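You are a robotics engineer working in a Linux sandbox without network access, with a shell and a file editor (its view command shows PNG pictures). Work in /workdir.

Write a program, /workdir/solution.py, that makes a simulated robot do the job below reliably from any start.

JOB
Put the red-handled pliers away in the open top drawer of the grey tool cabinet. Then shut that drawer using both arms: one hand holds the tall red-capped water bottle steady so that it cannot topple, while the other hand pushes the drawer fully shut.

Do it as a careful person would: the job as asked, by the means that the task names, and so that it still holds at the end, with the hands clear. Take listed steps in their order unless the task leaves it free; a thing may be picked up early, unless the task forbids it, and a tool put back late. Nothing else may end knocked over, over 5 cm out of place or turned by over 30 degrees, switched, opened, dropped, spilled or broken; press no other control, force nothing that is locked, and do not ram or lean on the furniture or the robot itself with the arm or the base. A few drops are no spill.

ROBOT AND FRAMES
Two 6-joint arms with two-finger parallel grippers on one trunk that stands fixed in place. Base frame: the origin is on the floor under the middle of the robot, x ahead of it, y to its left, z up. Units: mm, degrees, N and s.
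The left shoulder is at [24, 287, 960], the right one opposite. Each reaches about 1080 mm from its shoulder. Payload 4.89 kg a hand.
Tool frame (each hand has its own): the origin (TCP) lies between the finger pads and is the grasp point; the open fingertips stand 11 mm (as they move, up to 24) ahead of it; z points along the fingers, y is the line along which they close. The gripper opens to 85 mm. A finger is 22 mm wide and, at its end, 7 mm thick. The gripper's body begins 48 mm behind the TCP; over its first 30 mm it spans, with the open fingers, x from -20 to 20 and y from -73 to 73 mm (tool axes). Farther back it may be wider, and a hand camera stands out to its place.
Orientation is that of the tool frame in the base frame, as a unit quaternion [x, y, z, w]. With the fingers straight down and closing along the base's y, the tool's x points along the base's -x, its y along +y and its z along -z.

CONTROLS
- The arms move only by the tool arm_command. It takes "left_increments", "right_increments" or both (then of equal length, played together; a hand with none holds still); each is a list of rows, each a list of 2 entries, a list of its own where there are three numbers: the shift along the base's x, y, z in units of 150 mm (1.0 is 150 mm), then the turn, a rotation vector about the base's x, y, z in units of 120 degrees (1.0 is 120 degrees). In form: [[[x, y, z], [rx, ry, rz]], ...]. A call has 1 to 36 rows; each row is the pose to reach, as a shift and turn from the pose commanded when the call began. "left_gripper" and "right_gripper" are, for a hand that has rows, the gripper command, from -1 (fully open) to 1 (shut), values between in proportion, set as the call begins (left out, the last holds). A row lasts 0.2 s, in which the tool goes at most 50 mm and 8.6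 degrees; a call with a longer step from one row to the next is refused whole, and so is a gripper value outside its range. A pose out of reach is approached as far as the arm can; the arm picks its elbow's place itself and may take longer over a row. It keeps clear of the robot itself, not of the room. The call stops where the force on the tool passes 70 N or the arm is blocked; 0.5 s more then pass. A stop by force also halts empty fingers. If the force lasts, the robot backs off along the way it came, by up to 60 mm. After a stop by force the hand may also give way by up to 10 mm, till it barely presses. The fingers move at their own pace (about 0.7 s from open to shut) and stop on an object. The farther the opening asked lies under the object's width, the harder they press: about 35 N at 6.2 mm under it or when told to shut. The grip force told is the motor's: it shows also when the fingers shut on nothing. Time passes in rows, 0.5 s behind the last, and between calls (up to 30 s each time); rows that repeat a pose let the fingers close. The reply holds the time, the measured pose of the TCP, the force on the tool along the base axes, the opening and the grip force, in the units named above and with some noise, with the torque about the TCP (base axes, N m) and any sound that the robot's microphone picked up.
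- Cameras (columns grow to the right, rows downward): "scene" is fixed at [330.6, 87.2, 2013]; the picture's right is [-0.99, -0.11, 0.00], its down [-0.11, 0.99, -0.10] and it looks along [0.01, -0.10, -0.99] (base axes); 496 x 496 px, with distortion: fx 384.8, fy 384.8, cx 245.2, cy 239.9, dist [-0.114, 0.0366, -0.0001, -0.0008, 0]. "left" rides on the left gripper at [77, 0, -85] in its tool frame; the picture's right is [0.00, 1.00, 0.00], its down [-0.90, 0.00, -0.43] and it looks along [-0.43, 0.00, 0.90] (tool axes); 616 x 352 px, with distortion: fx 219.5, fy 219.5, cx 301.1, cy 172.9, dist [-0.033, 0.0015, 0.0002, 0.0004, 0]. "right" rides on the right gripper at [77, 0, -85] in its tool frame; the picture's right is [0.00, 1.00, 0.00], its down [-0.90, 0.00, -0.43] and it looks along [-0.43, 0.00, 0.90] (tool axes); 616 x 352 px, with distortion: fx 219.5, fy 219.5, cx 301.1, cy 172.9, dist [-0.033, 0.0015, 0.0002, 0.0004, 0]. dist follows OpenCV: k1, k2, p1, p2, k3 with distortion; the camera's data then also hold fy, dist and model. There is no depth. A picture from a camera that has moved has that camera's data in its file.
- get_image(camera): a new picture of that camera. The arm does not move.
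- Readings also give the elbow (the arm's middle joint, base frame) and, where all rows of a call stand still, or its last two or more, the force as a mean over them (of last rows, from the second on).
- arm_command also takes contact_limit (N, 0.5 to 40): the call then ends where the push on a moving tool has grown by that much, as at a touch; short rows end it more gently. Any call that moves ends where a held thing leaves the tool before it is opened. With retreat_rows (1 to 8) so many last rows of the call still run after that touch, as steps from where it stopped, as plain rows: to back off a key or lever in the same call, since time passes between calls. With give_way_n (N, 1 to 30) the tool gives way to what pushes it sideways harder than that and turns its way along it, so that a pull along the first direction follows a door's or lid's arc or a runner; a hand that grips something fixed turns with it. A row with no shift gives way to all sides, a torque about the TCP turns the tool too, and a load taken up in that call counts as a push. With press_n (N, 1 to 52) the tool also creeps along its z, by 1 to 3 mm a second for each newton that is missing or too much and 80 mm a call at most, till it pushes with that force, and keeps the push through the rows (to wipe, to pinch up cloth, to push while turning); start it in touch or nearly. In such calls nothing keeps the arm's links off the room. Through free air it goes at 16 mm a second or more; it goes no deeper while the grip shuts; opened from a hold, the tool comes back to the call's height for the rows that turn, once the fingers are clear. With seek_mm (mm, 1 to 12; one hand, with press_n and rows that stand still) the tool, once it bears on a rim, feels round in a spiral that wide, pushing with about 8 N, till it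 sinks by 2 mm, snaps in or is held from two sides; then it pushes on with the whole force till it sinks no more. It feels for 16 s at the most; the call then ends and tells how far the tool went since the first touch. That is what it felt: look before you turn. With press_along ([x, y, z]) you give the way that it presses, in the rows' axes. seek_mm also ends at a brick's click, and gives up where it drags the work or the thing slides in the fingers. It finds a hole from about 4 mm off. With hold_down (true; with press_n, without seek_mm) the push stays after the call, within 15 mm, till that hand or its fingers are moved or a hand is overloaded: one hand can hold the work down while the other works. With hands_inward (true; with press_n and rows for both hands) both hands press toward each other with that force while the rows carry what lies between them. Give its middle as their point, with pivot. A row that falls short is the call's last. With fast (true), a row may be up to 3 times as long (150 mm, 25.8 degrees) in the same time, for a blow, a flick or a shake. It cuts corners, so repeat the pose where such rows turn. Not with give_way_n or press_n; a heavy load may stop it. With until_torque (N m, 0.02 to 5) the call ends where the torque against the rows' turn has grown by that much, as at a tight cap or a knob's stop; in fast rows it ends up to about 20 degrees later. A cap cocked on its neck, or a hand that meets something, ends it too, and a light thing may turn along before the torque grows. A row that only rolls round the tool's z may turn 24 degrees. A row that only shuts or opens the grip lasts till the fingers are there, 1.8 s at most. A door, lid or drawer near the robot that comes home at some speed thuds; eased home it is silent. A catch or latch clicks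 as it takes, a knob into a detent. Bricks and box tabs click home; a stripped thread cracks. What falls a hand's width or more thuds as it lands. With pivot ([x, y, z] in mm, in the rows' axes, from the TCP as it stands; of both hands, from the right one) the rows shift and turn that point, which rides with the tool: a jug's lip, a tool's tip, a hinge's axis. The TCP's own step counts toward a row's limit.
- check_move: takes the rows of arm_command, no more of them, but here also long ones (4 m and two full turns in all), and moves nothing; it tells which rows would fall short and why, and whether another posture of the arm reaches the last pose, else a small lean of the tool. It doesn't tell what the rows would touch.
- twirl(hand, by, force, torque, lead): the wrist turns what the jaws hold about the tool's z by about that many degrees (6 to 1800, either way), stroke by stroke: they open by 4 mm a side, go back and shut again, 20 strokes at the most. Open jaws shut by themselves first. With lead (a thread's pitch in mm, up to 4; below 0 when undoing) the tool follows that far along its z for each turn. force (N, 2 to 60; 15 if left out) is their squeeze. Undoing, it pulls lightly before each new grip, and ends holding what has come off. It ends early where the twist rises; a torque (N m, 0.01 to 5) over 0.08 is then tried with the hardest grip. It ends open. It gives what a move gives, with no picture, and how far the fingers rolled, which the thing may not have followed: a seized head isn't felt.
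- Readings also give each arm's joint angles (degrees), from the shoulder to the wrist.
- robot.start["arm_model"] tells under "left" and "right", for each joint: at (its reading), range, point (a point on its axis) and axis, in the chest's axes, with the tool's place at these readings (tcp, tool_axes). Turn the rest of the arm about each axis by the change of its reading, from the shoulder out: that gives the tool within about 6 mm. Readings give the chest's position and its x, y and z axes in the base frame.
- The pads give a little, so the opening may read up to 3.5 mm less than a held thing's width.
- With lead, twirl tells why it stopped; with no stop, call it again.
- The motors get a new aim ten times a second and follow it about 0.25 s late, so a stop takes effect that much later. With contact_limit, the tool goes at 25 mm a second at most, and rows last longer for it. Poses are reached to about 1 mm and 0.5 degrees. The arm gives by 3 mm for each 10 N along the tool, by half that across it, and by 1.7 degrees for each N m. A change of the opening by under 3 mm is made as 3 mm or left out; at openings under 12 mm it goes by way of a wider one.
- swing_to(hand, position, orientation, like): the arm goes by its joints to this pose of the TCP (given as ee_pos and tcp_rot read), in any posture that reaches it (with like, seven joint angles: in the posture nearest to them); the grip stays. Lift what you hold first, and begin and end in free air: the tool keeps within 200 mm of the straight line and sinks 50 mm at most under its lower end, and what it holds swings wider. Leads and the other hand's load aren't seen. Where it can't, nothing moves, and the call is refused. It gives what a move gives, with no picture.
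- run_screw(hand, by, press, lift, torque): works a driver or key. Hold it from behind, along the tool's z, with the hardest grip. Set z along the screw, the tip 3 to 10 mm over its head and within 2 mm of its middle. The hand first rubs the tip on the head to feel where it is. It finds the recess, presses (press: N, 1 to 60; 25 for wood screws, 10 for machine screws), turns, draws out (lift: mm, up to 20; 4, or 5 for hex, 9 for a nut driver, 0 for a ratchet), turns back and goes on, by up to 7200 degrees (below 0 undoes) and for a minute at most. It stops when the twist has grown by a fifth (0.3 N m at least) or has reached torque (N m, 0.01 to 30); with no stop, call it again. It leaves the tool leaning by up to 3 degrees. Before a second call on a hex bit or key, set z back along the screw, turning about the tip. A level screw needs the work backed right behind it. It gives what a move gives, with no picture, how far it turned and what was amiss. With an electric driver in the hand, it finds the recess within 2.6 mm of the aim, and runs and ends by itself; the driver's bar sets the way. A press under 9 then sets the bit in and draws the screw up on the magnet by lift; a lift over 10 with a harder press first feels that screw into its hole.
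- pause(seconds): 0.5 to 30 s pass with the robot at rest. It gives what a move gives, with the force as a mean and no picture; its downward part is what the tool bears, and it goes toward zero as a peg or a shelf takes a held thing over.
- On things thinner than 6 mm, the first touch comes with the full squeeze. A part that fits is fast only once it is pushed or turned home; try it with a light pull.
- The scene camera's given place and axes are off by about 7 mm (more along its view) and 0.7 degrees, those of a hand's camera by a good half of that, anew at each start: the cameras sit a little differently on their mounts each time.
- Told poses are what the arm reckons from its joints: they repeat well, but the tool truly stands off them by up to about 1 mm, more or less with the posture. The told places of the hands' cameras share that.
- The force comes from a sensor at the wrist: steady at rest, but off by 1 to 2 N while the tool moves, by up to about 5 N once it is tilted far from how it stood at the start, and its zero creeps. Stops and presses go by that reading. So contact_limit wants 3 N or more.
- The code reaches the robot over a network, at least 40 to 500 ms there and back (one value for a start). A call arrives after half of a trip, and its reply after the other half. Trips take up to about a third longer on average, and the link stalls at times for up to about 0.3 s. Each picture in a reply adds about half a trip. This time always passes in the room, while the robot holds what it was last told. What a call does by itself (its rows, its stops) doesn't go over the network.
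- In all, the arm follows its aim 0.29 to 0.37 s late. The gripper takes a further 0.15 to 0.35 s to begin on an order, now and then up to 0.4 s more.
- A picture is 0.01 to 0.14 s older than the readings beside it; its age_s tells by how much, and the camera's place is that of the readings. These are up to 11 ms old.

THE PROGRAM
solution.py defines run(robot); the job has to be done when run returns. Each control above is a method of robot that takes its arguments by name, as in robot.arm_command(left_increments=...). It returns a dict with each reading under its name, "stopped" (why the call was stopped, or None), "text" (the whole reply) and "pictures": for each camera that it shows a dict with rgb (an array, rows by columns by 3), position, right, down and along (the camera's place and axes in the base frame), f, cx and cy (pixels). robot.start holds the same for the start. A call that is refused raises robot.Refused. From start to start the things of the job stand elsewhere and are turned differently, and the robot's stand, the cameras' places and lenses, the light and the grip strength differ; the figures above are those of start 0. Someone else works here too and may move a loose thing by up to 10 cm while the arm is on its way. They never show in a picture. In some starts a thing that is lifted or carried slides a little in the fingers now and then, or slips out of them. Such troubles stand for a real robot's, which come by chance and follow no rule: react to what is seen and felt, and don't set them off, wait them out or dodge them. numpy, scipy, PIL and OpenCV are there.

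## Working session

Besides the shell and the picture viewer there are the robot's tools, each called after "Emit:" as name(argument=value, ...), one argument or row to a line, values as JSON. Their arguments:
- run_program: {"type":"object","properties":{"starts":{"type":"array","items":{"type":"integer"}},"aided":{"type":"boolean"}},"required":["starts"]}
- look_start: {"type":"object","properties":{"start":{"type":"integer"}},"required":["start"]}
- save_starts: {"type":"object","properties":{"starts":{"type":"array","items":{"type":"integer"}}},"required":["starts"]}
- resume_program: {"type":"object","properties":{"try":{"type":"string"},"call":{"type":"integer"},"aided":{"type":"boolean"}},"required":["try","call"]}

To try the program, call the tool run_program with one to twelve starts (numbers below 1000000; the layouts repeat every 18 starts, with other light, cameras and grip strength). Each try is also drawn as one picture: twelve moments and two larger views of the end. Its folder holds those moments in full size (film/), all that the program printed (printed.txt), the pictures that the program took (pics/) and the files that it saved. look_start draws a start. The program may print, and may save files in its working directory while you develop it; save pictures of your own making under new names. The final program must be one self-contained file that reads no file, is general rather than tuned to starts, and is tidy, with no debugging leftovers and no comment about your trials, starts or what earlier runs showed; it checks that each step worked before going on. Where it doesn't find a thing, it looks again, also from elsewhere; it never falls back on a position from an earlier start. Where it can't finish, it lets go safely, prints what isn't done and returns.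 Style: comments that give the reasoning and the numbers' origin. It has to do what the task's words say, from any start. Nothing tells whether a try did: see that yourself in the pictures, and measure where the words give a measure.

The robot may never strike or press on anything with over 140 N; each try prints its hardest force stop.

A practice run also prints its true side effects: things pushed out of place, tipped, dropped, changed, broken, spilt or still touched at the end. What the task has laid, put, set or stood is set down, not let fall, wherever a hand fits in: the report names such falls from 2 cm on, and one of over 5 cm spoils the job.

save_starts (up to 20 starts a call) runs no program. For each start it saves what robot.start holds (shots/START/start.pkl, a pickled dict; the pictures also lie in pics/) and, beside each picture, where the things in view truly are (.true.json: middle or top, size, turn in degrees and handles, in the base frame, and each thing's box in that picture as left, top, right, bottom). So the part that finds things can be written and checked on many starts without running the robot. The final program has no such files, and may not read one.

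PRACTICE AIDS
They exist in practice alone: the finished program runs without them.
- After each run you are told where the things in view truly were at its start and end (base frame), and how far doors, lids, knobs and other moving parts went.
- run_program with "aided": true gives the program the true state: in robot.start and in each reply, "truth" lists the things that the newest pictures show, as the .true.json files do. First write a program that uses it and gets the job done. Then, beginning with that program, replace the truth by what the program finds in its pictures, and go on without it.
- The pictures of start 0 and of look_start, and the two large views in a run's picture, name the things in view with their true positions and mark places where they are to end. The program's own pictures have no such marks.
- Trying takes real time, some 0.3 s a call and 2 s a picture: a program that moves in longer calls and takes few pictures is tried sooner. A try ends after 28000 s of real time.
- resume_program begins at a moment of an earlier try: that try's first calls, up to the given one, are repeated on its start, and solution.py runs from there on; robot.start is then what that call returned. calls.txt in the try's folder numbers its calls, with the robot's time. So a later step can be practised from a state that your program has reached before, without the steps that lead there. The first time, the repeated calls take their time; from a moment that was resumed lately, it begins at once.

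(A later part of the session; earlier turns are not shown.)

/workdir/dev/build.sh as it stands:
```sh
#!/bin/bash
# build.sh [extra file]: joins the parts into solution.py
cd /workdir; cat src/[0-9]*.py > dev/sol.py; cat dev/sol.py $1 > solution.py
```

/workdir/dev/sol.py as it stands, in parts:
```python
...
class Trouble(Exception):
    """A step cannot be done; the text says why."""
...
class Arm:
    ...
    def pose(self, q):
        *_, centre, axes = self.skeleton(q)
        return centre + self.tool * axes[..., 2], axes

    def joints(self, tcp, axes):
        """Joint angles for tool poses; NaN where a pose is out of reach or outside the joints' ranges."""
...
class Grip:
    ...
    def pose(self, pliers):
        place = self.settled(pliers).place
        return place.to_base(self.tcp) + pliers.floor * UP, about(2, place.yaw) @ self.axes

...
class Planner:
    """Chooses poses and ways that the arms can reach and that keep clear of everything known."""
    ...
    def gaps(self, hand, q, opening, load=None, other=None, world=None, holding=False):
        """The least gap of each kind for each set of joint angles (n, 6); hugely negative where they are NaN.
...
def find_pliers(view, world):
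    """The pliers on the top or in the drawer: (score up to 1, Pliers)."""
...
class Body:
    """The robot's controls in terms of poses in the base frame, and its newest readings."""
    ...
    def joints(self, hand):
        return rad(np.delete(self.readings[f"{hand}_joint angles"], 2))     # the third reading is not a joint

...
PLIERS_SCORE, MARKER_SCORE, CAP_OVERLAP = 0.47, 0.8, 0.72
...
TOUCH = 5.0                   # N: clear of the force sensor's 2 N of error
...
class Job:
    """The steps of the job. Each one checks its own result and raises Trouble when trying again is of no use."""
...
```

View /workdir/runs/017_start244/film.png

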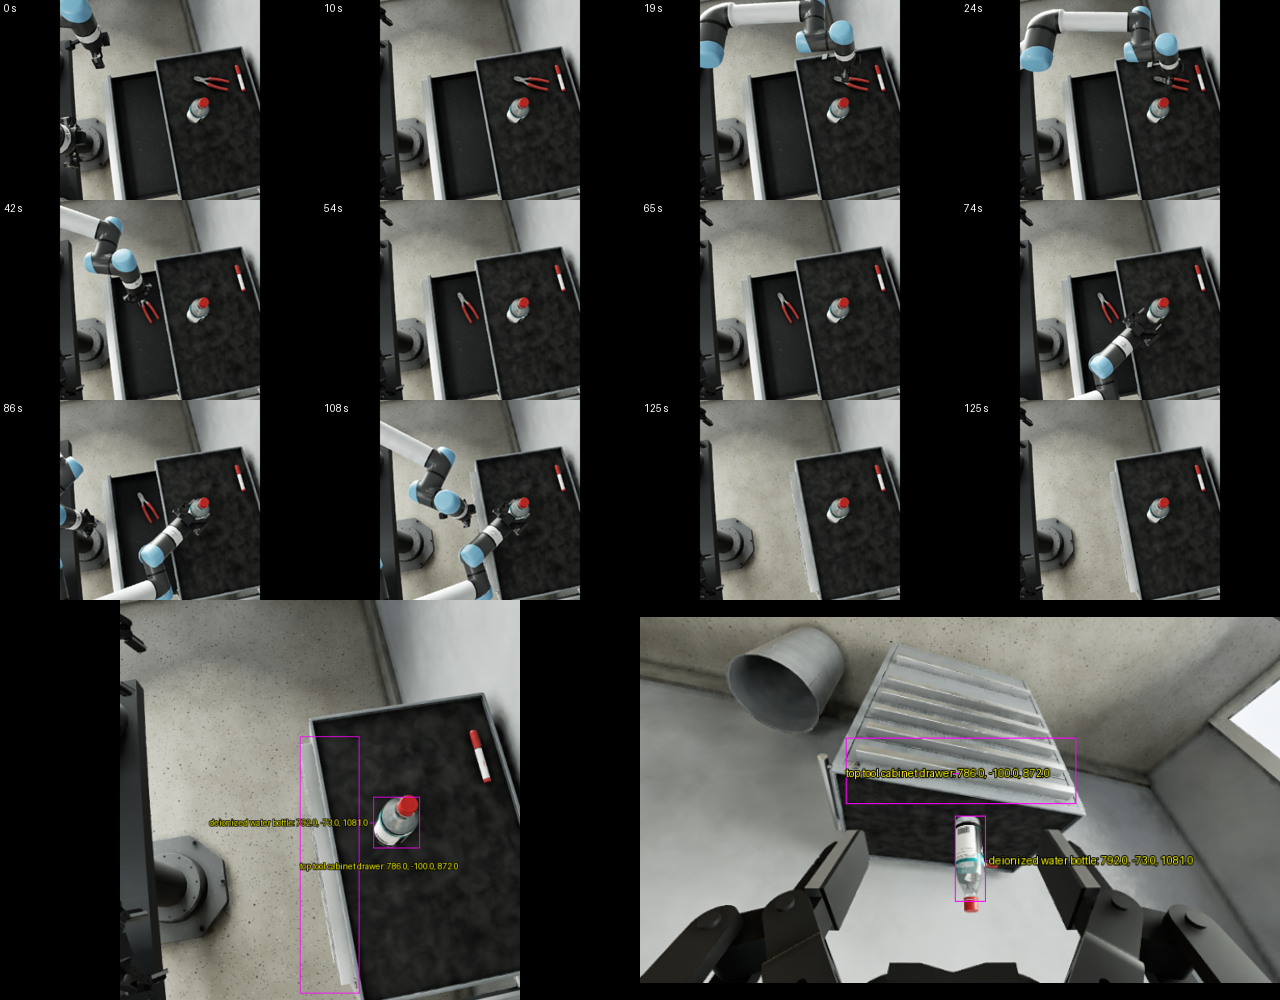

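View /workdir/runs/017_start246/film.png

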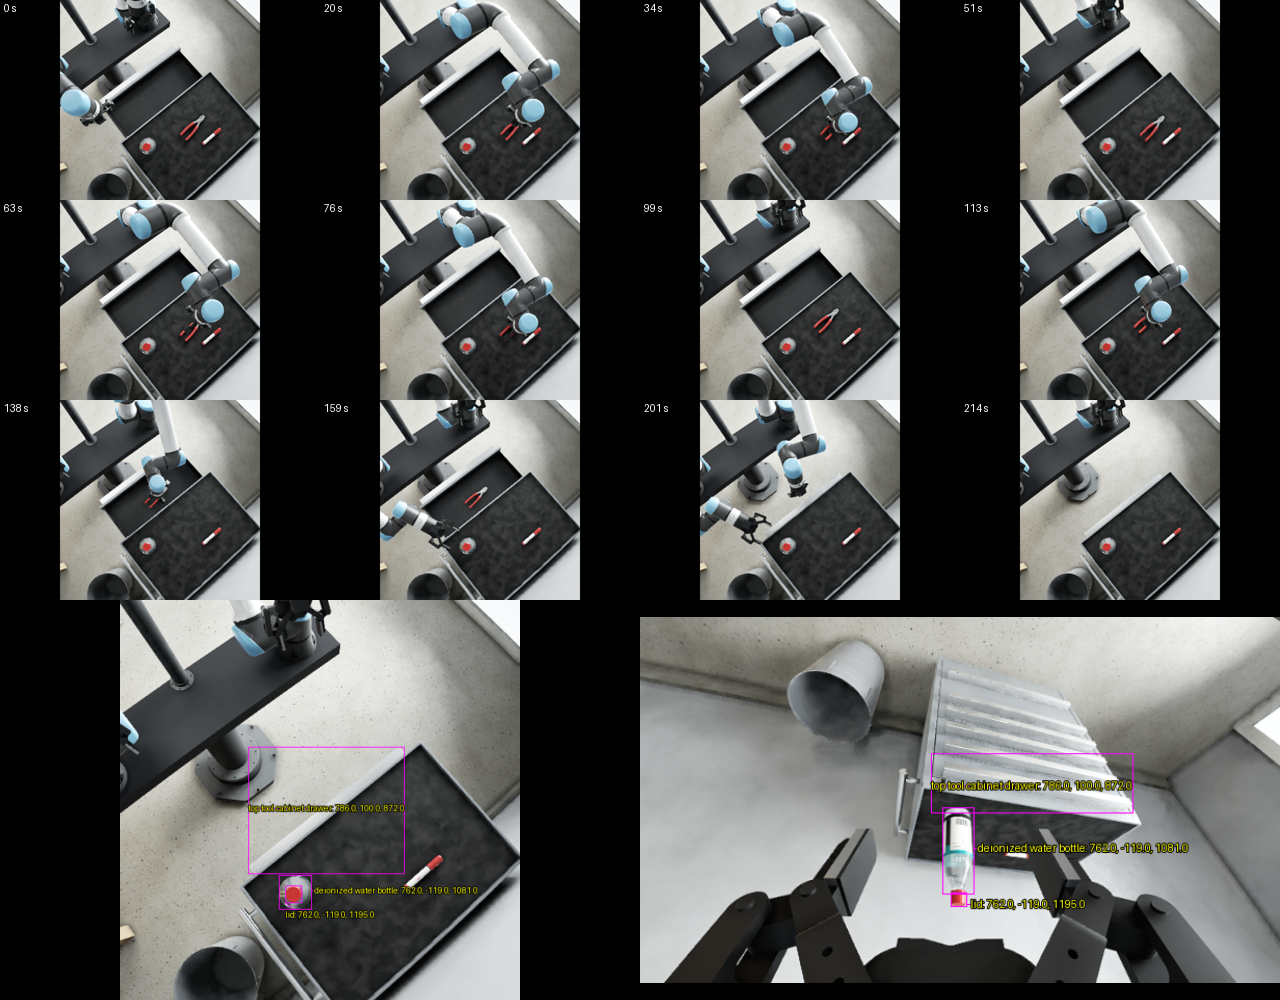

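```bash
cd /workdir; cmp solution.py dev/sol.py && cp solution.py dev/v2.py; grep -n "print(\|open(\|truth\|pickle\|imwrite" solution.py; grep -n -i "#.*\(start [0-9]\|trial\|tried\|run [0-9]\|earlier\)" solution.py; wc -l solution.py; sed -n 1,28p solution.py; md5sum solution.py
```

```text
1258:            print("The pliers slipped out of the fingers and fell; looking for them.")
1373:        print("Done: the pliers are in the drawer, and it was shut while the bottle was held.")
1376:        print(f"Not done: {' and '.join(name for name, _ in steps)}, because {trouble}.")
1376 solution.py
"""Put the pliers into the open top drawer, then push the drawer shut while the other hand holds the bottle.

Outline:
  1. Draw both arms back, find the cabinet, and correct the three cameras on its rim and on the finger pads.
  2. Find the pliers, grip them by the handles, carry them low and lay them on the drawer's floor.
  3. Take the bottle by its body with one hand and ease the drawer home with the other.
  4. Let go, draw back and look at the result.
The controller keeps the arms off the robot but not off the room, so every move is first checked against a
model of the arms and of what the cameras found.

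Units are mm, N and radians unless a name or comment says degrees. The cabinet's frame has its origin on the
floor under the middle of the top, u pointing the way the drawer shuts, v to the left of that, and z up.
"""
from contextlib import suppress
from dataclasses import dataclass, replace
from itertools import product

import cv2
import numpy as np
from scipy.ndimage import map_coordinates
from scipy.optimize import least_squares, minimize
from scipy.spatial.transform import Rotation, Slerp

rad = np.radians
UP = np.array([0.0, 0.0, 1.0])
HANDS = ("left", "right")
OTHER = {"left": "right", "right": "left"}

9526973846f67cace5b08d89356dde98  solution.py
```

Emit:
run_program(
  starts=[1008,1009,1010,1011,1012,1013,1014,1015,1016],
)

```text
start 1008: the program ran to its end; ended at 124 s after 58 calls; force stops 0; side effects: none; picture: runs/018_start1008/film.png
truly, at the start (base frame, mm): pliers middle [594.0, 93.0, 968.0], turned 105.0 degrees; top tool cabinet drawer inside top [426.0, 0.0, 852.0], turned -90.0 degrees; deionized water bottle middle [685.0, -201.0, 1081.0], turned 121.0 degrees; top tool cabinet drawer middle [336.0, 0.0, 872.0], slid to 250.0 (shut 0.0, open 375.0); lid middle [685.0, -201.0, 1195.0], turned 121.0 degrees
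truly, at the end (base frame, mm): deionized water bottle middle [686.0, -201.0, 1081.0], turned 120.0 degrees; top tool cabinet drawer middle [586.0, 0.0, 872.0], slid to -0.0 (shut 0.0, open 375.0); lid middle [686.0, -201.0, 1195.0], turned 120.0 degrees
truly, parts that move: top tool cabinet drawer slides from 0 (shut) to 375 (open) mm: 250 at the start, 0 to 250 on the way, -0 at the end
Done: the pliers are in the drawer, and it was shut while the bottle was held.

start 1009: the program ran to its end; ended at 160 s after 69 calls; force stops 0; side effects: none; picture: runs/018_start1009/film.png
truly, at the start (base frame, mm): pliers middle [612.0, 295.0, 968.0], turned -29.0 degrees; top tool cabinet drawer inside top [476.0, 50.0, 852.0], turned -90.0 degrees; deionized water bottle middle [645.0, -245.0, 1081.0], turned 170.0 degrees; top tool cabinet drawer middle [386.0, 50.0, 872.0], slid to 250.0 (shut 0.0, open 375.0); lid middle [645.0, -245.0, 1195.0], turned 170.0 degrees; marker pen middle [832.0, 220.0, 969.0], turned 90.0 degrees
truly, at the end (base frame, mm): deionized water bottle middle [645.0, -245.0, 1081.0], turned 169.0 degrees; top tool cabinet drawer middle [636.0, 50.0, 872.0], slid to -0.0 (shut 0.0, open 375.0); lid middle [645.0, -245.0, 1195.0], turned 169.0 degrees
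truly, parts that move: top tool cabinet drawer slides from 0 (shut) to 375 (open) mm: 250 at the start, 0 to 250 on the way, -0 at the end; second tool cabinet drawer slides from 0 (shut) to 375 (open) mm: 0 at the start, 0 to 0 on the way, 0 at the end; third tool cabinet drawer slides from 0 (shut) to 375 (open) mm: 0 at the start, 0 to 0 on the way, 0 at the end; fourth tool cabinet drawer slides from 0 (shut) to 375 (open) mm: 0 at the start, 0 to 0 on the way, 0 at the end
Done: the pliers are in the drawer, and it was shut while the bottle was held.

start 1010: the program ran to its end; ended at 141 s after 58 calls; force stops 0; side effects: none; picture: runs/018_start1010/film.png
truly, at the start (base frame, mm): pliers middle [921.0, -36.0, 968.0], turned 48.0 degrees; top tool cabinet drawer inside top [619.0, 17.0, 852.0], turned -135.0 degrees; deionized water bottle middle [789.0, -225.0, 1081.0], turned 6.0 degrees; top tool cabinet drawer middle [556.0, 80.0, 872.0], slid to 250.0 (shut 0.0, open 375.0); lid middle [789.0, -225.0, 1195.0], turned 6.0 degrees
truly, at the end (base frame, mm): deionized water bottle middle [789.0, -225.0, 1081.0], turned 6.0 degrees; top tool cabinet drawer middle [733.0, -96.0, 872.0], slid to -0.0 (shut 0.0, open 375.0)
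truly, parts that move: top tool cabinet drawer slides from 0 (shut) to 375 (open) mm: 250 at the start, 0 to 250 on the way, -0 at the end; second tool cabinet drawer slides from 0 (shut) to 375 (open) mm: 0 at the start, 0 to 0 on the way, 0 at the end; third tool cabinet drawer slides from 0 (shut) to 375 (open) mm: 0 at the start, 0 to 0 on the way, 0 at the end; fourth tool cabinet drawer slides from 0 (shut) to 375 (open) mm: 0 at the start, 0 to 0 on the way, 0 at the end
Done: the pliers are in the drawer, and it was shut while the bottle was held.

start 1011: the program ran to its end; ended at 165 s after 81 calls; force stops 0; side effects: none; picture: runs/018_start1011/film.png
truly, at the start (base frame, mm): pliers middle [796.0, -234.0, 968.0], turned 61.0 degrees; top tool cabinet drawer inside top [619.0, 17.0, 852.0], turned -135.0 degrees; deionized water bottle middle [696.0, -351.0, 1081.0], turned 160.0 degrees; top tool cabinet drawer middle [556.0, 80.0, 872.0], slid to 250.0 (shut 0.0, open 375.0); lid middle [696.0, -351.0, 1195.0], turned 160.0 degrees
truly, at the end (base frame, mm): deionized water bottle middle [696.0, -351.0, 1081.0], turned 160.0 degrees; top tool cabinet drawer middle [733.0, -96.0, 872.0], slid to -0.0 (shut 0.0, open 375.0); lid middle [696.0, -351.0, 1195.0], turned 160.0 degrees
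truly, parts that move: top tool cabinet drawer slides from 0 (shut) to 375 (open) mm: 250 at the start, 0 to 250 on the way, -0 at the end; second tool cabinet drawer slides from 0 (shut) to 375 (open) mm: 0 at the start, 0 to 0 on the way, 0 at the end; third tool cabinet drawer slides from 0 (shut) to 375 (open) mm: 0 at the start, 0 to 0 on the way, 0 at the end
The pliers slipped out of the fingers and fell; looking for them.
Done: the pliers are in the drawer, and it was shut while the bottle was held.

start 1012: the program ran to its end; ended at 160 s after 75 calls; force stops 0; side effects: none; picture: runs/018_start1012/film.png
truly, at the start (base frame, mm): pliers middle [858.0, 7.0, 968.0], turned -132.0 degrees; top tool cabinet drawer inside top [619.0, -54.0, 852.0], turned -135.0 degrees; deionized water bottle middle [809.0, -207.0, 1081.0], turned -59.0 degrees; top tool cabinet drawer middle [556.0, 10.0, 872.0], slid to 250.0 (shut 0.0, open 375.0); lid middle [809.0, -207.0, 1195.0], turned -59.0 degrees
truly, at the end (base frame, mm): deionized water bottle middle [809.0, -207.0, 1081.0], turned -59.0 degrees; top tool cabinet drawer middle [733.0, -167.0, 872.0], slid to -0.0 (shut 0.0, open 375.0)
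truly, parts that move: top tool cabinet drawer slides from 0 (shut) to 375 (open) mm: 250 at the start, 0 to 250 on the way, -0 at the end; second tool cabinet drawer slides from 0 (shut) to 375 (open) mm: 0 at the start, 0 to 0 on the way, 0 at the end; third tool cabinet drawer slides from 0 (shut) to 375 (open) mm: 0 at the start, 0 to 0 on the way, 0 at the end; fourth tool cabinet drawer slides from 0 (shut) to 375 (open) mm: 0 at the start, 0 to 0 on the way, 0 at the end
Done: the pliers are in the drawer, and it was shut while the bottle was held.

start 1013: the program ran to its end; ended at 124 s after 58 calls; force stops 0; side effects: none; picture: runs/018_start1013/film.png
truly, at the start (base frame, mm): pliers middle [931.0, -102.0, 968.0], turned -72.0 degrees; top tool cabinet drawer inside top [690.0, -54.0, 852.0], turned -135.0 degrees; deionized water bottle middle [716.0, -221.0, 1081.0], turned 16.0 degrees; top tool cabinet drawer middle [627.0, 10.0, 872.0], slid to 250.0 (shut 0.0, open 375.0); lid middle [716.0, -221.0, 1195.0], turned 16.0 degrees
truly, at the end (base frame, mm): deionized water bottle middle [717.0, -222.0, 1081.0], turned 16.0 degrees; top tool cabinet drawer middle [803.0, -167.0, 872.0], slid to -0.0 (shut 0.0, open 375.0); lid middle [717.0, -222.0, 1195.0], turned 16.0 degrees
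truly, parts that move: top tool cabinet drawer slides from 0 (shut) to 375 (open) mm: 250 at the start, 0 to 250 on the way, -0 at the end; second tool cabinet drawer slides from 0 (shut) to 375 (open) mm: 0 at the start, 0 to 0 on the way, 0 at the end; third tool cabinet drawer slides from 0 (shut) to 375 (open) mm: 0 at the start, 0 to 0 on the way, 0 at the end; fourth tool cabinet drawer slides from 0 (shut) to 375 (open) mm: 0 at the start, 0 to 0 on the way, 0 at the end
Done: the pliers are in the drawer, and it was shut while the bottle was held.

start 1014: the program ran to its end; ended at 126 s after 58 calls; force stops 0; side effects: none; picture: runs/018_start1014/film.png
truly, at the start (base frame, mm): pliers middle [792.0, -103.0, 968.0], turned -96.0 degrees; top tool cabinet drawer inside top [690.0, -54.0, 852.0], turned -135.0 degrees; deionized water bottle middle [681.0, -404.0, 1081.0], turned 103.0 degrees; top tool cabinet drawer middle [627.0, 10.0, 872.0], slid to 250.0 (shut 0.0, open 375.0); lid middle [681.0, -404.0, 1195.0], turned 103.0 degrees
truly, at the end (base frame, mm): deionized water bottle middle [681.0, -404.0, 1081.0], turned 103.0 degrees; top tool cabinet drawer middle [803.0, -167.0, 872.0], slid to -0.0 (shut 0.0, open 375.0); lid middle [681.0, -404.0, 1195.0], turned 103.0 degrees
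truly, parts that move: top tool cabinet drawer slides from 0 (shut) to 375 (open) mm: 250 at the start, 0 to 250 on the way, -0 at the end; second tool cabinet drawer slides from 0 (shut) to 375 (open) mm: 0 at the start, 0 to 0 on the way, 0 at the end; third tool cabinet drawer slides from 0 (shut) to 375 (open) mm: 0 at the start, 0 to 0 on the way, 0 at the end
Done: the pliers are in the drawer, and it was shut while the bottle was held.

start 1015: the program ran to its end; ended at 133 s after 65 calls; force stops 0; side effects: none; picture: runs/018_start1015/film.png
truly, at the start (base frame, mm): pliers middle [920.0, -39.0, 968.0], turned -158.0 degrees; top tool cabinet drawer inside top [690.0, -54.0, 852.0], turned -135.0 degrees; deionized water bottle middle [658.0, -277.0, 1081.0], turned -25.0 degrees; top tool cabinet drawer middle [627.0, 10.0, 872.0], slid to 250.0 (shut 0.0, open 375.0); lid middle [658.0, -277.0, 1195.0], turned -25.0 degrees
truly, at the end (base frame, mm): deionized water bottle middle [659.0, -277.0, 1081.0], turned -26.0 degrees; top tool cabinet drawer middle [803.0, -167.0, 872.0], slid to -0.0 (shut 0.0, open 375.0); lid middle [659.0, -277.0, 1195.0], turned -26.0 degrees
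truly, parts that move: top tool cabinet drawer slides from 0 (shut) to 375 (open) mm: 250 at the start, 0 to 250 on the way, -0 at the end; second tool cabinet drawer slides from 0 (shut) to 375 (open) mm: 0 at the start, 0 to 0 on the way, 0 at the end; third tool cabinet drawer slides from 0 (shut) to 375 (open) mm: 0 at the start, 0 to 0 on the way, 0 at the end; fourth tool cabinet drawer slides from 0 (shut) to 375 (open) mm: 0 at the start, 0 to 0 on the way, 0 at the end
The pliers slipped out of the fingers and fell; looking for them.
Done: the pliers are in the drawer, and it was shut while the bottle was held.

start 1016: the program ran to its end; ended at 136 s after 59 calls; force stops 0; side effects: none; picture: runs/018_start1016/film.png
truly, at the start (base frame, mm): pliers middle [876.0, -230.0, 968.0], turned -83.0 degrees; top tool cabinet drawer inside top [619.0, 17.0, 852.0], turned -135.0 degrees; deionized water bottle middle [662.0, -200.0, 1081.0], turned 130.0 degrees; top tool cabinet drawer middle [556.0, 80.0, 872.0], slid to 250.0 (shut 0.0, open 375.0); lid middle [662.0, -200.0, 1195.0], turned 130.0 degrees
truly, at the end (base frame, mm): deionized water bottle middle [662.0, -199.0, 1081.0], turned 130.0 degrees; top tool cabinet drawer middle [733.0, -96.0, 872.0], slid to -0.0 (shut 0.0, open 375.0); lid middle [662.0, -199.0, 1195.0], turned 130.0 degrees
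truly, parts that move: top tool cabinet drawer slides from 0 (shut) to 375 (open) mm: 250 at the start, 0 to 250 on the way, -0 at the end; second tool cabinet drawer slides from 0 (shut) to 375 (open) mm: 0 at the start, 0 to 0 on the way, 0 at the end; third tool cabinet drawer slides from 0 (shut) to 375 (open) mm: 0 at the start, 0 to 0 on the way, 0 at the end
Done: the pliers are in the drawer, and it was shut while the bottle was held.
```

Emit:
run_program(
  starts=[1017,1018,1019,1020,1021,1022,1023,1024,1025],
)

```text
start 1017: the program ran to its end; ended at 129 s after 64 calls; force stops 0; side effects: none; picture: runs/019_start1017/film.png
truly, at the start (base frame, mm): pliers middle [712.0, -143.0, 968.0], turned 98.0 degrees; top tool cabinet drawer inside top [619.0, -54.0, 852.0], turned -135.0 degrees; deionized water bottle middle [780.0, -444.0, 1081.0], turned 52.0 degrees; top tool cabinet drawer middle [556.0, 10.0, 872.0], slid to 250.0 (shut 0.0, open 375.0); lid middle [780.0, -444.0, 1195.0], turned 52.0 degrees
truly, at the end (base frame, mm): deionized water bottle middle [780.0, -444.0, 1081.0], turned 52.0 degrees; top tool cabinet drawer middle [733.0, -167.0, 872.0], slid to -0.0 (shut 0.0, open 375.0)
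truly, parts that move: top tool cabinet drawer slides from 0 (shut) to 375 (open) mm: 250 at the start, 0 to 250 on the way, -0 at the end; second tool cabinet drawer slides from 0 (shut) to 375 (open) mm: 0 at the start, 0 to 0 on the way, 0 at the end; third tool cabinet drawer slides from 0 (shut) to 375 (open) mm: 0 at the start, 0 to 0 on the way, 0 at the end
The pliers slipped out of the fingers and fell; looking for them.
Done: the pliers are in the drawer, and it was shut while the bottle was held.

start 1018: the program ran to its end; ended at 284 s after 122 calls; force stops 0; side effects: none; picture: runs/019_start1018/film.png
truly, at the start (base frame, mm): pliers middle [910.0, 80.0, 968.0], turned 157.0 degrees; top tool cabinet drawer inside top [626.0, -100.0, 852.0], turned -90.0 degrees; deionized water bottle middle [791.0, -73.0, 1081.0], turned -171.0 degrees; top tool cabinet drawer middle [536.0, -100.0, 872.0], slid to 250.0 (shut 0.0, open 375.0); lid middle [791.0, -73.0, 1195.0], turned -172.0 degrees
truly, at the end (base frame, mm): deionized water bottle middle [791.0, -73.0, 1081.0], turned -172.0 degrees; top tool cabinet drawer middle [786.0, -100.0, 872.0], slid to -0.0 (shut 0.0, open 375.0)
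truly, parts that move: top tool cabinet drawer slides from 0 (shut) to 375 (open) mm: 250 at the start, 0 to 250 on the way, -0 at the end; second tool cabinet drawer slides from 0 (shut) to 375 (open) mm: 0 at the start, 0 to 0 on the way, 0 at the end; third tool cabinet drawer slides from 0 (shut) to 375 (open) mm: 0 at the start, 0 to 0 on the way, 0 at the end; fourth tool cabinet drawer slides from 0 (shut) to 375 (open) mm: 0 at the start, 0 to 0 on the way, 0 at the end
The pliers slipped out of the fingers and fell; looking for them.
The pliers slipped out of the fingers and fell; looking for them.
Done: the pliers are in the drawer, and it was shut while the bottle was held.

start 1019: the program ran to its end; ended at 197 s after 87 calls; force stops 0; side effects: none; picture: runs/019_start1019/film.png
truly, at the start (base frame, mm): pliers middle [587.0, 207.0, 968.0], turned -107.0 degrees; top tool cabinet drawer inside top [426.0, 0.0, 852.0], turned -90.0 degrees; deionized water bottle middle [750.0, -279.0, 1081.0], turned 42.0 degrees; top tool cabinet drawer middle [336.0, 0.0, 872.0], slid to 250.0 (shut 0.0, open 375.0); lid middle [750.0, -279.0, 1195.0], turned 42.0 degrees
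truly, at the end (base frame, mm): deionized water bottle middle [750.0, -279.0, 1081.0], turned 42.0 degrees; top tool cabinet drawer middle [586.0, 0.0, 872.0], slid to -0.0 (shut 0.0, open 375.0); lid middle [750.0, -279.0, 1195.0], turned 42.0 degrees
truly, parts that move: top tool cabinet drawer slides from 0 (shut) to 375 (open) mm: 250 at the start, 0 to 250 on the way, -0 at the end
The pliers slipped out of the fingers and fell; looking for them.
The pliers slipped out of the fingers and fell; looking for them.
Done: the pliers are in the drawer, and it was shut while the bottle was held.

start 1020: the program ran to its end; ended at 132 s after 58 calls; force stops 0; side effects: none; picture: runs/019_start1020/film.png
truly, at the start (base frame, mm): pliers middle [851.0, 139.0, 968.0], turned 96.0 degrees; top tool cabinet drawer inside top [626.0, 100.0, 852.0], turned -90.0 degrees; deionized water bottle middle [762.0, -119.0, 1081.0], turned 146.0 degrees; top tool cabinet drawer middle [536.0, 100.0, 872.0], slid to 250.0 (shut 0.0, open 375.0); lid middle [762.0, -119.0, 1195.0], turned 146.0 degrees
truly, at the end (base frame, mm): deionized water bottle middle [762.0, -119.0, 1081.0], turned 146.0 degrees; top tool cabinet drawer middle [786.0, 100.0, 872.0], slid to -0.0 (shut 0.0, open 375.0); lid middle [762.0, -119.0, 1195.0], turned 146.0 degrees
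truly, parts that move: top tool cabinet drawer slides from 0 (shut) to 375 (open) mm: 250 at the start, 0 to 250 on the way, -0 at the end; second tool cabinet drawer slides from 0 (shut) to 375 (open) mm: 0 at the start, 0 to 0 on the way, 0 at the end; third tool cabinet drawer slides from 0 (shut) to 375 (open) mm: 0 at the start, 0 to 0 on the way, 0 at the end; fourth tool cabinet drawer slides from 0 (shut) to 375 (open) mm: 0 at the start, 0 to 0 on the way, 0 at the end
Done: the pliers are in the drawer, and it was shut while the bottle was held.

start 1021: the program ran to its end; ended at 139 s after 59 calls; force stops 0; side effects: none; picture: runs/019_start1021/film.png
truly, at the start (base frame, mm): pliers middle [880.0, -120.0, 968.0], turned -98.0 degrees; top tool cabinet drawer inside top [655.0, -19.0, 852.0], turned -135.0 degrees; deionized water bottle middle [580.0, -305.0, 1081.0], turned -132.0 degrees; top tool cabinet drawer middle [591.0, 45.0, 872.0], slid to 250.0 (shut 0.0, open 375.0); lid middle [580.0, -305.0, 1195.0], turned -132.0 degrees
truly, at the end (base frame, mm): deionized water bottle middle [581.0, -305.0, 1081.0], turned -132.0 degrees; top tool cabinet drawer middle [768.0, -132.0, 872.0], slid to -0.0 (shut 0.0, open 375.0); lid middle [581.0, -305.0, 1195.0], turned -132.0 degrees
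truly, parts that move: top tool cabinet drawer slides from 0 (shut) to 375 (open) mm: 250 at the start, 0 to 250 on the way, -0 at the end; second tool cabinet drawer slides from 0 (shut) to 375 (open) mm: 0 at the start, 0 to 0 on the way, 0 at the end; third tool cabinet drawer slides from 0 (shut) to 375 (open) mm: 0 at the start, 0 to 0 on the way, 0 at the end
Done: the pliers are in the drawer, and it was shut while the bottle was held.

start 1022: the program ran to its end; ended at 127 s after 58 calls; force stops 0; side effects: none; picture: runs/019_start1022/film.png
truly, at the start (base frame, mm): pliers middle [938.0, -58.0, 968.0], turned -6.0 degrees; top tool cabinet drawer inside top [655.0, -18.0, 852.0], turned -135.0 degrees; deionized water bottle middle [788.0, -306.0, 1081.0], turned 103.0 degrees; top tool cabinet drawer middle [591.0, 45.0, 872.0], slid to 250.0 (shut 0.0, open 375.0); lid middle [788.0, -306.0, 1195.0], turned 103.0 degrees
truly, at the end (base frame, mm): deionized water bottle middle [789.0, -306.0, 1081.0], turned 103.0 degrees; top tool cabinet drawer middle [768.0, -132.0, 872.0], slid to -0.0 (shut 0.0, open 375.0)
truly, parts that move: top tool cabinet drawer slides from 0 (shut) to 375 (open) mm: 250 at the start, 0 to 250 on the way, -0 at the end; second tool cabinet drawer slides from 0 (shut) to 375 (open) mm: 0 at the start, 0 to 0 on the way, 0 at the end; third tool cabinet drawer slides from 0 (shut) to 375 (open) mm: 0 at the start, 0 to 0 on the way, 0 at the end; fourth tool cabinet drawer slides from 0 (shut) to 375 (open) mm: 0 at the start, 0 to 0 on the way, 0 at the end
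Done: the pliers are in the drawer, and it was shut while the bottle was held.

start 1023: the program ran to its end; ended at 237 s after 108 calls; force stops 0; side effects: pliers was dropped, not set down; picture: runs/019_start1023/film.png
truly, at the start (base frame, mm): pliers middle [577.0, 188.0, 968.0], turned -14.0 degrees; top tool cabinet drawer inside top [584.0, 18.0, 852.0], turned -45.0 degrees; deionized water bottle middle [911.0, 114.0, 1081.0], turned 89.0 degrees; top tool cabinet drawer middle [521.0, -45.0, 872.0], slid to 250.0 (shut 0.0, open 375.0)
truly, at the end (base frame, mm): deionized water bottle middle [912.0, 113.0, 1081.0], turned 88.0 degrees; top tool cabinet drawer middle [697.0, 132.0, 872.0], slid to -0.0 (shut 0.0, open 375.0)
truly, parts that move: top tool cabinet drawer slides from 0 (shut) to 375 (open) mm: 250 at the start, 0 to 250.2 on the way, -0 at the end; second tool cabinet drawer slides from 0 (shut) to 375 (open) mm: 0 at the start, 0 to 0 on the way, 0 at the end; third tool cabinet drawer slides from 0 (shut) to 375 (open) mm: 0 at the start, 0 to 0 on the way, 0 at the end
The pliers slipped out of the fingers and fell; looking for them.
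The pliers slipped out of the fingers and fell; looking for them.
The pliers slipped out of the fingers and fell; looking for them.
Done: the pliers are in the drawer, and it was shut while the bottle was held.

start 1024: the program ran to its end; ended at 150 s after 69 calls; force stops 0; side effects: none; picture: runs/019_start1024/film.png
truly, at the start (base frame, mm): pliers middle [799.0, -98.0, 968.0], turned 180.0 degrees; top tool cabinet drawer inside top [655.0, -19.0, 852.0], turned -135.0 degrees; deionized water bottle middle [776.0, -341.0, 1081.0], turned -36.0 degrees; top tool cabinet drawer middle [591.0, 45.0, 872.0], slid to 250.0 (shut 0.0, open 375.0); lid middle [776.0, -341.0, 1195.0], turned -36.0 degrees
truly, at the end (base frame, mm): deionized water bottle middle [777.0, -341.0, 1081.0], turned -36.0 degrees; top tool cabinet drawer middle [768.0, -132.0, 872.0], slid to -0.0 (shut 0.0, open 375.0)
truly, parts that move: top tool cabinet drawer slides from 0 (shut) to 375 (open) mm: 250 at the start, 0 to 250 on the way, -0 at the end; second tool cabinet drawer slides from 0 (shut) to 375 (open) mm: 0 at the start, 0 to 0 on the way, 0 at the end; third tool cabinet drawer slides from 0 (shut) to 375 (open) mm: 0 at the start, 0 to 0 on the way, 0 at the end; fourth tool cabinet drawer slides from 0 (shut) to 375 (open) mm: 0 at the start, 0 to 0 on the way, 0 at the end
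Done: the pliers are in the drawer, and it was shut while the bottle was held.

start 1025: the program ran to its end; ended at 306 s after 141 calls; force stops 0; side effects: none; picture: runs/019_start1025/film.png
truly, at the start (base frame, mm): pliers middle [691.0, 88.0, 968.0], turned -93.0 degrees; top tool cabinet drawer inside top [426.0, -100.0, 852.0], turned -90.0 degrees; deionized water bottle middle [674.0, -158.0, 1081.0], turned -179.0 degrees; top tool cabinet drawer middle [336.0, -100.0, 872.0], slid to 250.0 (shut 0.0, open 375.0); lid middle [674.0, -158.0, 1195.0], turned -179.0 degrees
truly, at the end (base frame, mm): deionized water bottle middle [675.0, -159.0, 1081.0], turned -179.0 degrees; top tool cabinet drawer middle [586.0, -100.0, 872.0], slid to -0.0 (shut 0.0, open 375.0); lid middle [675.0, -159.0, 1195.0], turned -179.0 degrees
truly, parts that move: top tool cabinet drawer slides from 0 (shut) to 375 (open) mm: 250 at the start, 0 to 250 on the way, -0 at the end; second tool cabinet drawer slides from 0 (shut) to 375 (open) mm: 0 at the start, 0 to 0 on the way, 0 at the end; third tool cabinet drawer slides from 0 (shut) to 375 (open) mm: 0 at the start, 0 to 0 on the way, 0 at the end; fourth tool cabinet drawer slides from 0 (shut) to 375 (open) mm: 0 at the start, 0 to 0 on the way, 0 at the end
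The pliers slipped out of the fingers and fell; looking for them.
Done: the pliers are in the drawer, and it was shut while the bottle was held.
```

View /workdir/runs/019_start1023/film.png

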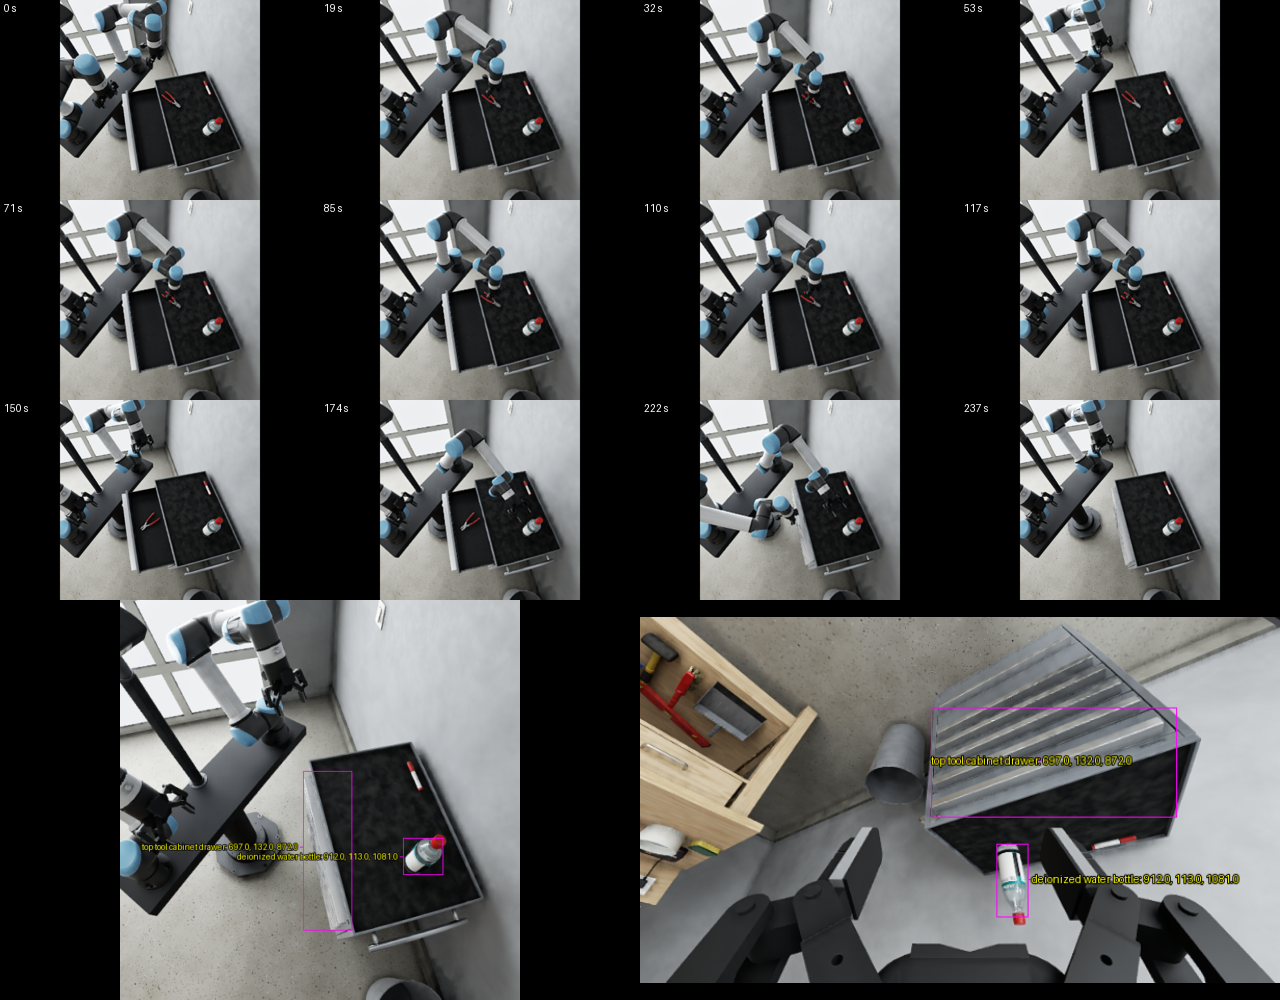

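View /workdir/runs/019_start1025/film.png

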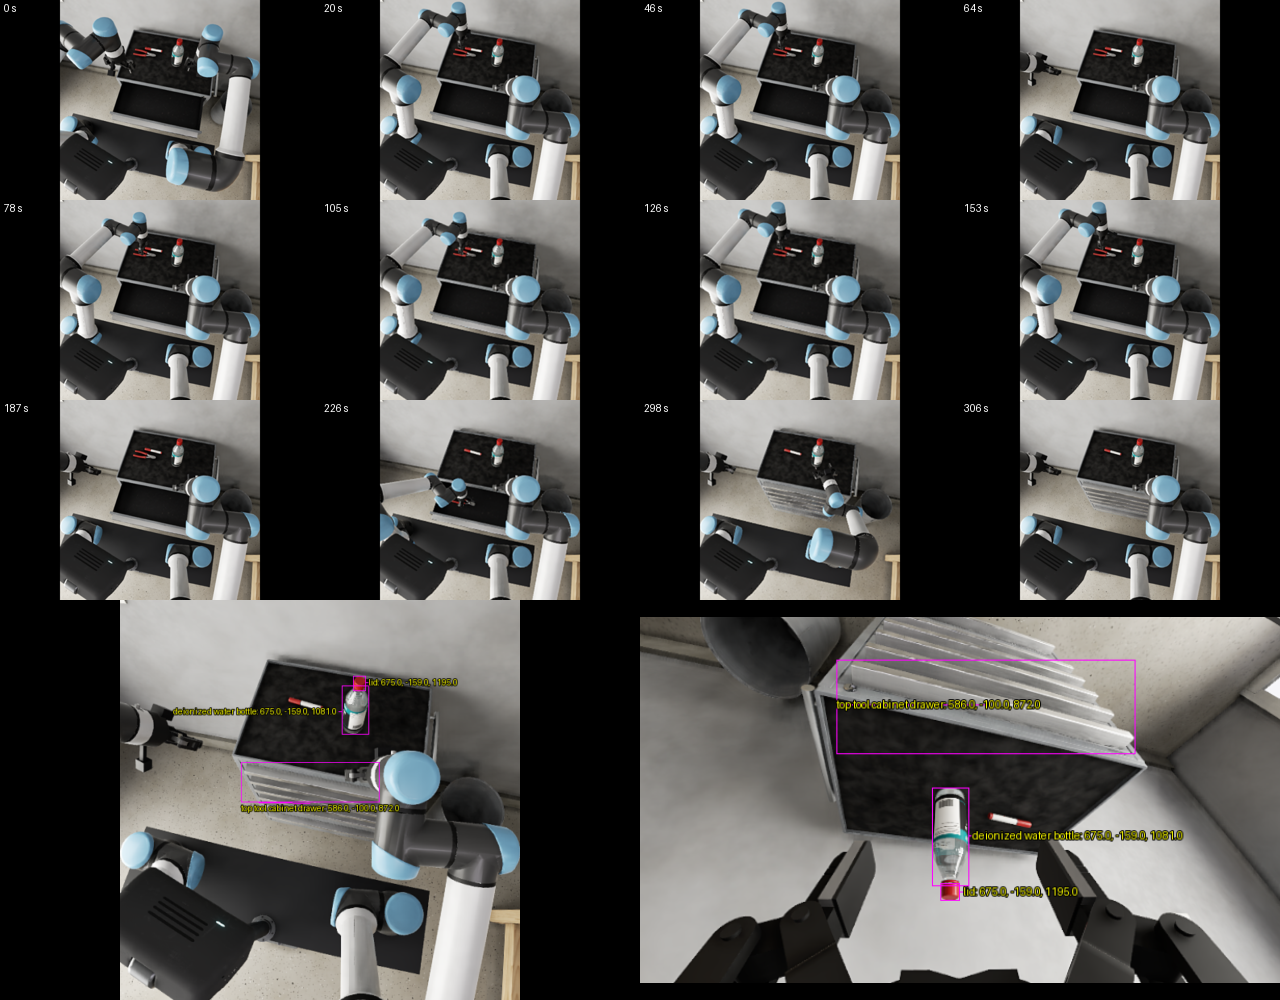

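```bash
cd /workdir/runs; for r in 019_start1023 019_start1025; do sed 's/ s arm_command/m/; s/ s get_image/I/' $r/calls.txt | tr '\n' ';'; echo; ls $r/pics | grep png | sed 's/.png//' | tr '\n' ' '; echo; done
```

```text
1 1.9m;2 3.8m;3 7.1m;4 10.0m;5 10.6I;6 11.3I;7 12.0I;8 19.2m;9 19.8I;10 20.5I;11 26.0m;12 26.6I;13 27.2I;14 31.9m;15 34.4m;16 35.7m;17 36.2I;18 39.8m;19 41.0m;20 42.4m;21 44.5m;22 45.9m;23 48.6m;24 52.7m;25 54.3m;26 55.7m;27 56.2I;28 56.9I;29 57.6I;30 64.1m;31 64.6I;32 65.4I;33 70.9m;34 71.3I;35 72.0I;36 76.8m;37 79.7m;38 81.0m;39 81.4I;40 85.2m;41 86.5m;42 87.8m;43 89.9m;44 91.1m;45 93.8m;46 97.8m;47 100.1m;48 101.3m;49 101.9I;50 102.5I;51 103.2I;52 109.7m;53 110.1I;54 110.9I;55 116.3m;56 116.7I;57 117.5I;58 122.3m;59 124.8m;60 126.1m;61 126.6I;62 130.5m;63 133.9m;64 135.2m;65 136.5m;66 138.6m;67 139.9m;68 141.9m;69 146.4m;70 148.1m;71 149.3m;72 149.8I;73 150.5I;74 151.2I;75 156.1m;76 156.5I;77 161.2m;78 163.2m;79 163.7I;80 164.4I;81 165.1I;82 170.9m;83 171.4I;84 174.2m;85 174.7I;86 177.0m;87 177.5I;88 181.2m;89 182.8m;90 184.1m;91 186.6m;92 187.8m;93 191.7m;94 195.8m;95 207.9m;96 210.4m;97 212.5m;98 215.1m;99 216.8m;100 218.1m;101 221.6m;102 226.7m;103 231.3m;104 233.5m;105 234.8m;106 235.2I;107 236.0I;108 236.7I;
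000_left 000_right 000_scene 006_scene 007_left 008_right 011_scene 012_left 015_scene 016_left 021_left 034_scene 035_left 036_right 039_scene 040_left 043_scene 044_left 049_left 062_scene 063_left 064_right 067_scene 068_left 071_scene 072_left 077_left 090_scene 091_left 092_right 094_left 098_scene 099_left 100_right 102_left 105_left 107_scene 130_scene 131_left 132_right 
1 1.8m;2 4.4m;3 7.5m;4 10.3m;5 10.5I;6 10.9I;7 11.2I;8 19.2m;9 19.5I;10 19.9I;11 24.9m;12 25.2I;13 25.5I;14 29.7m;15 32.8m;16 37.7m;17 38.0I;18 38.3I;19 38.7I;20 45.8m;21 46.0I;22 46.4I;23 51.4m;24 51.6I;25 52.0I;26 56.2m;27 59.2m;28 63.8m;29 64.0I;30 64.4I;31 64.8I;32 72.2m;33 72.4I;34 72.8I;35 77.8m;36 78.0I;37 78.4I;38 82.8m;39 85.8m;40 91.0m;41 91.2I;42 91.5I;43 91.9I;44 99.4m;45 99.6I;46 100.0I;47 105.1m;48 105.3I;49 105.7I;50 109.8m;51 112.9m;52 118.2m;53 118.5I;54 118.8I;55 119.2I;56 126.1m;57 126.3I;58 126.7I;59 131.7m;60 132.0I;61 132.3I;62 136.6m;63 139.7m;64 144.3m;65 144.5I;66 144.8I;67 145.2I;68 152.6m;69 152.9I;70 153.2I;71 158.6m;72 158.8I;73 159.2I;74 163.7m;75 165.9m;76 166.9m;77 167.2I;78 170.8m;79 172.6m;80 173.6m;81 174.7m;82 176.5m;83 177.5m;84 179.2m;85 184.5m;86 185.9m;87 187.0m;88 187.2I;89 187.6I;90 187.9I;91 195.6m;92 195.8I;93 196.2I;94 201.2m;95 201.4I;96 201.8I;97 206.1m;98 208.5m;99 209.6m;100 209.8I;101 213.4m;102 219.8m;103 223.3m;104 226.0m;105 227.4m;106 228.4m;107 232.1m;108 232.3I;109 239.0m;110 240.4m;111 241.4m;112 241.7I;113 242.0I;114 242.4I;115 247.4m;116 247.6I;117 249.8m;118 250.0I;119 251.9m;120 252.2I;121 255.5m;122 256.9m;123 257.9m;124 260.0m;125 261.0m;126 265.6m;127 269.6m;128 281.4m;129 283.4m;130 285.2m;131 287.8m;132 289.2m;133 290.3m;134 293.5m;135 297.9m;136 299.9m;137 301.0m;138 305.2m;139 305.4I;140 305.7I;141 306.1I;
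000_left 000_right 000_scene 006_scene 007_left 008_right 011_scene 012_left 015_scene 016_left 021_scene 022_left 023_right 026_scene 027_left 030_scene 031_left 036_scene 037_left 038_right 041_scene 042_left 045_scene 046_left 052_scene 053_left 054_right 057_scene 058_left 061_scene 062_left 067_scene 068_left 069_right 072_scene 073_left 075_scene 076_left 081_scene 082_left 083_right 086_scene 087_left 089_scene 090_left 094_left 107_scene 108_left 109_right 111_scene 112_left 114_scene 115_left 119_left 129_left 134_scene 135_left 136_right 138_right 140_right 142_scene 164_scene 165_left 166_right 
```

```bash
cd /workdir; python3 - <<'EOF'
import cv2,numpy as np
d='/workdir/runs/019_start1025/pics/'
cv2.imwrite('/workdir/tmp/v.png',np.vstack([np.hstack([cv2.resize(cv2.imread(d+x+'.png'),(616,352)) for x in r]) for r in (('012_left','016_left'),('090_left','094_left'))]))
EOF
cat > dev/exp3.py <<'EOF'


_run=run
def run(robot):
    def pi(self,view):
        sc,p=find_pliers(view,self.world); print('#pl',view.camera,'%.2f %.1f %.1f %.1f %.0f sp%.0f'%(sc,p.place.x,p.place.y,np.degrees(p.place.yaw),p.floor,np.degrees(p.spread)))
        return p if sc>PLIERS_SCORE else None
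    Job.pliers_in=pi
    op=Planner.pick; n=[0]
    def pick(self,pl):
        n[0]+=1
        if n[0]>2: raise Trouble('enough')
        g=op(self,pl); tcp,ax=g.pose(pl)
        print('#grip',g.hand,g.tcp.round(1),'open',g.opening,'skew',np.degrees(g.skew).round(),'z',g.axes[:,2].round(2),'marker',self.world.marker,self.gaps(g.hand,self.arms[g.hand].joints(tcp,ax)[None],g.opening).round(1))
        return g
    Planner.pick=pick
    ost=Body.straight
    def straight(self,hand,*tcps,**o):
        r=ost(self,hand,*tcps,**o)
        if o.get('contact_limit')==TOUCH: print('#down',r,(self.pose(hand)[0]-tcps[-1]).round(1),self.readings[hand+'_contact_force'],self.readings[hand+'_moment'])
        return r
    Body.straight=straight
    Job.shut_drawer=lambda s:None
    _run(robot)
EOF
dev/build.sh dev/exp3.py
```

```text
(no output)
```

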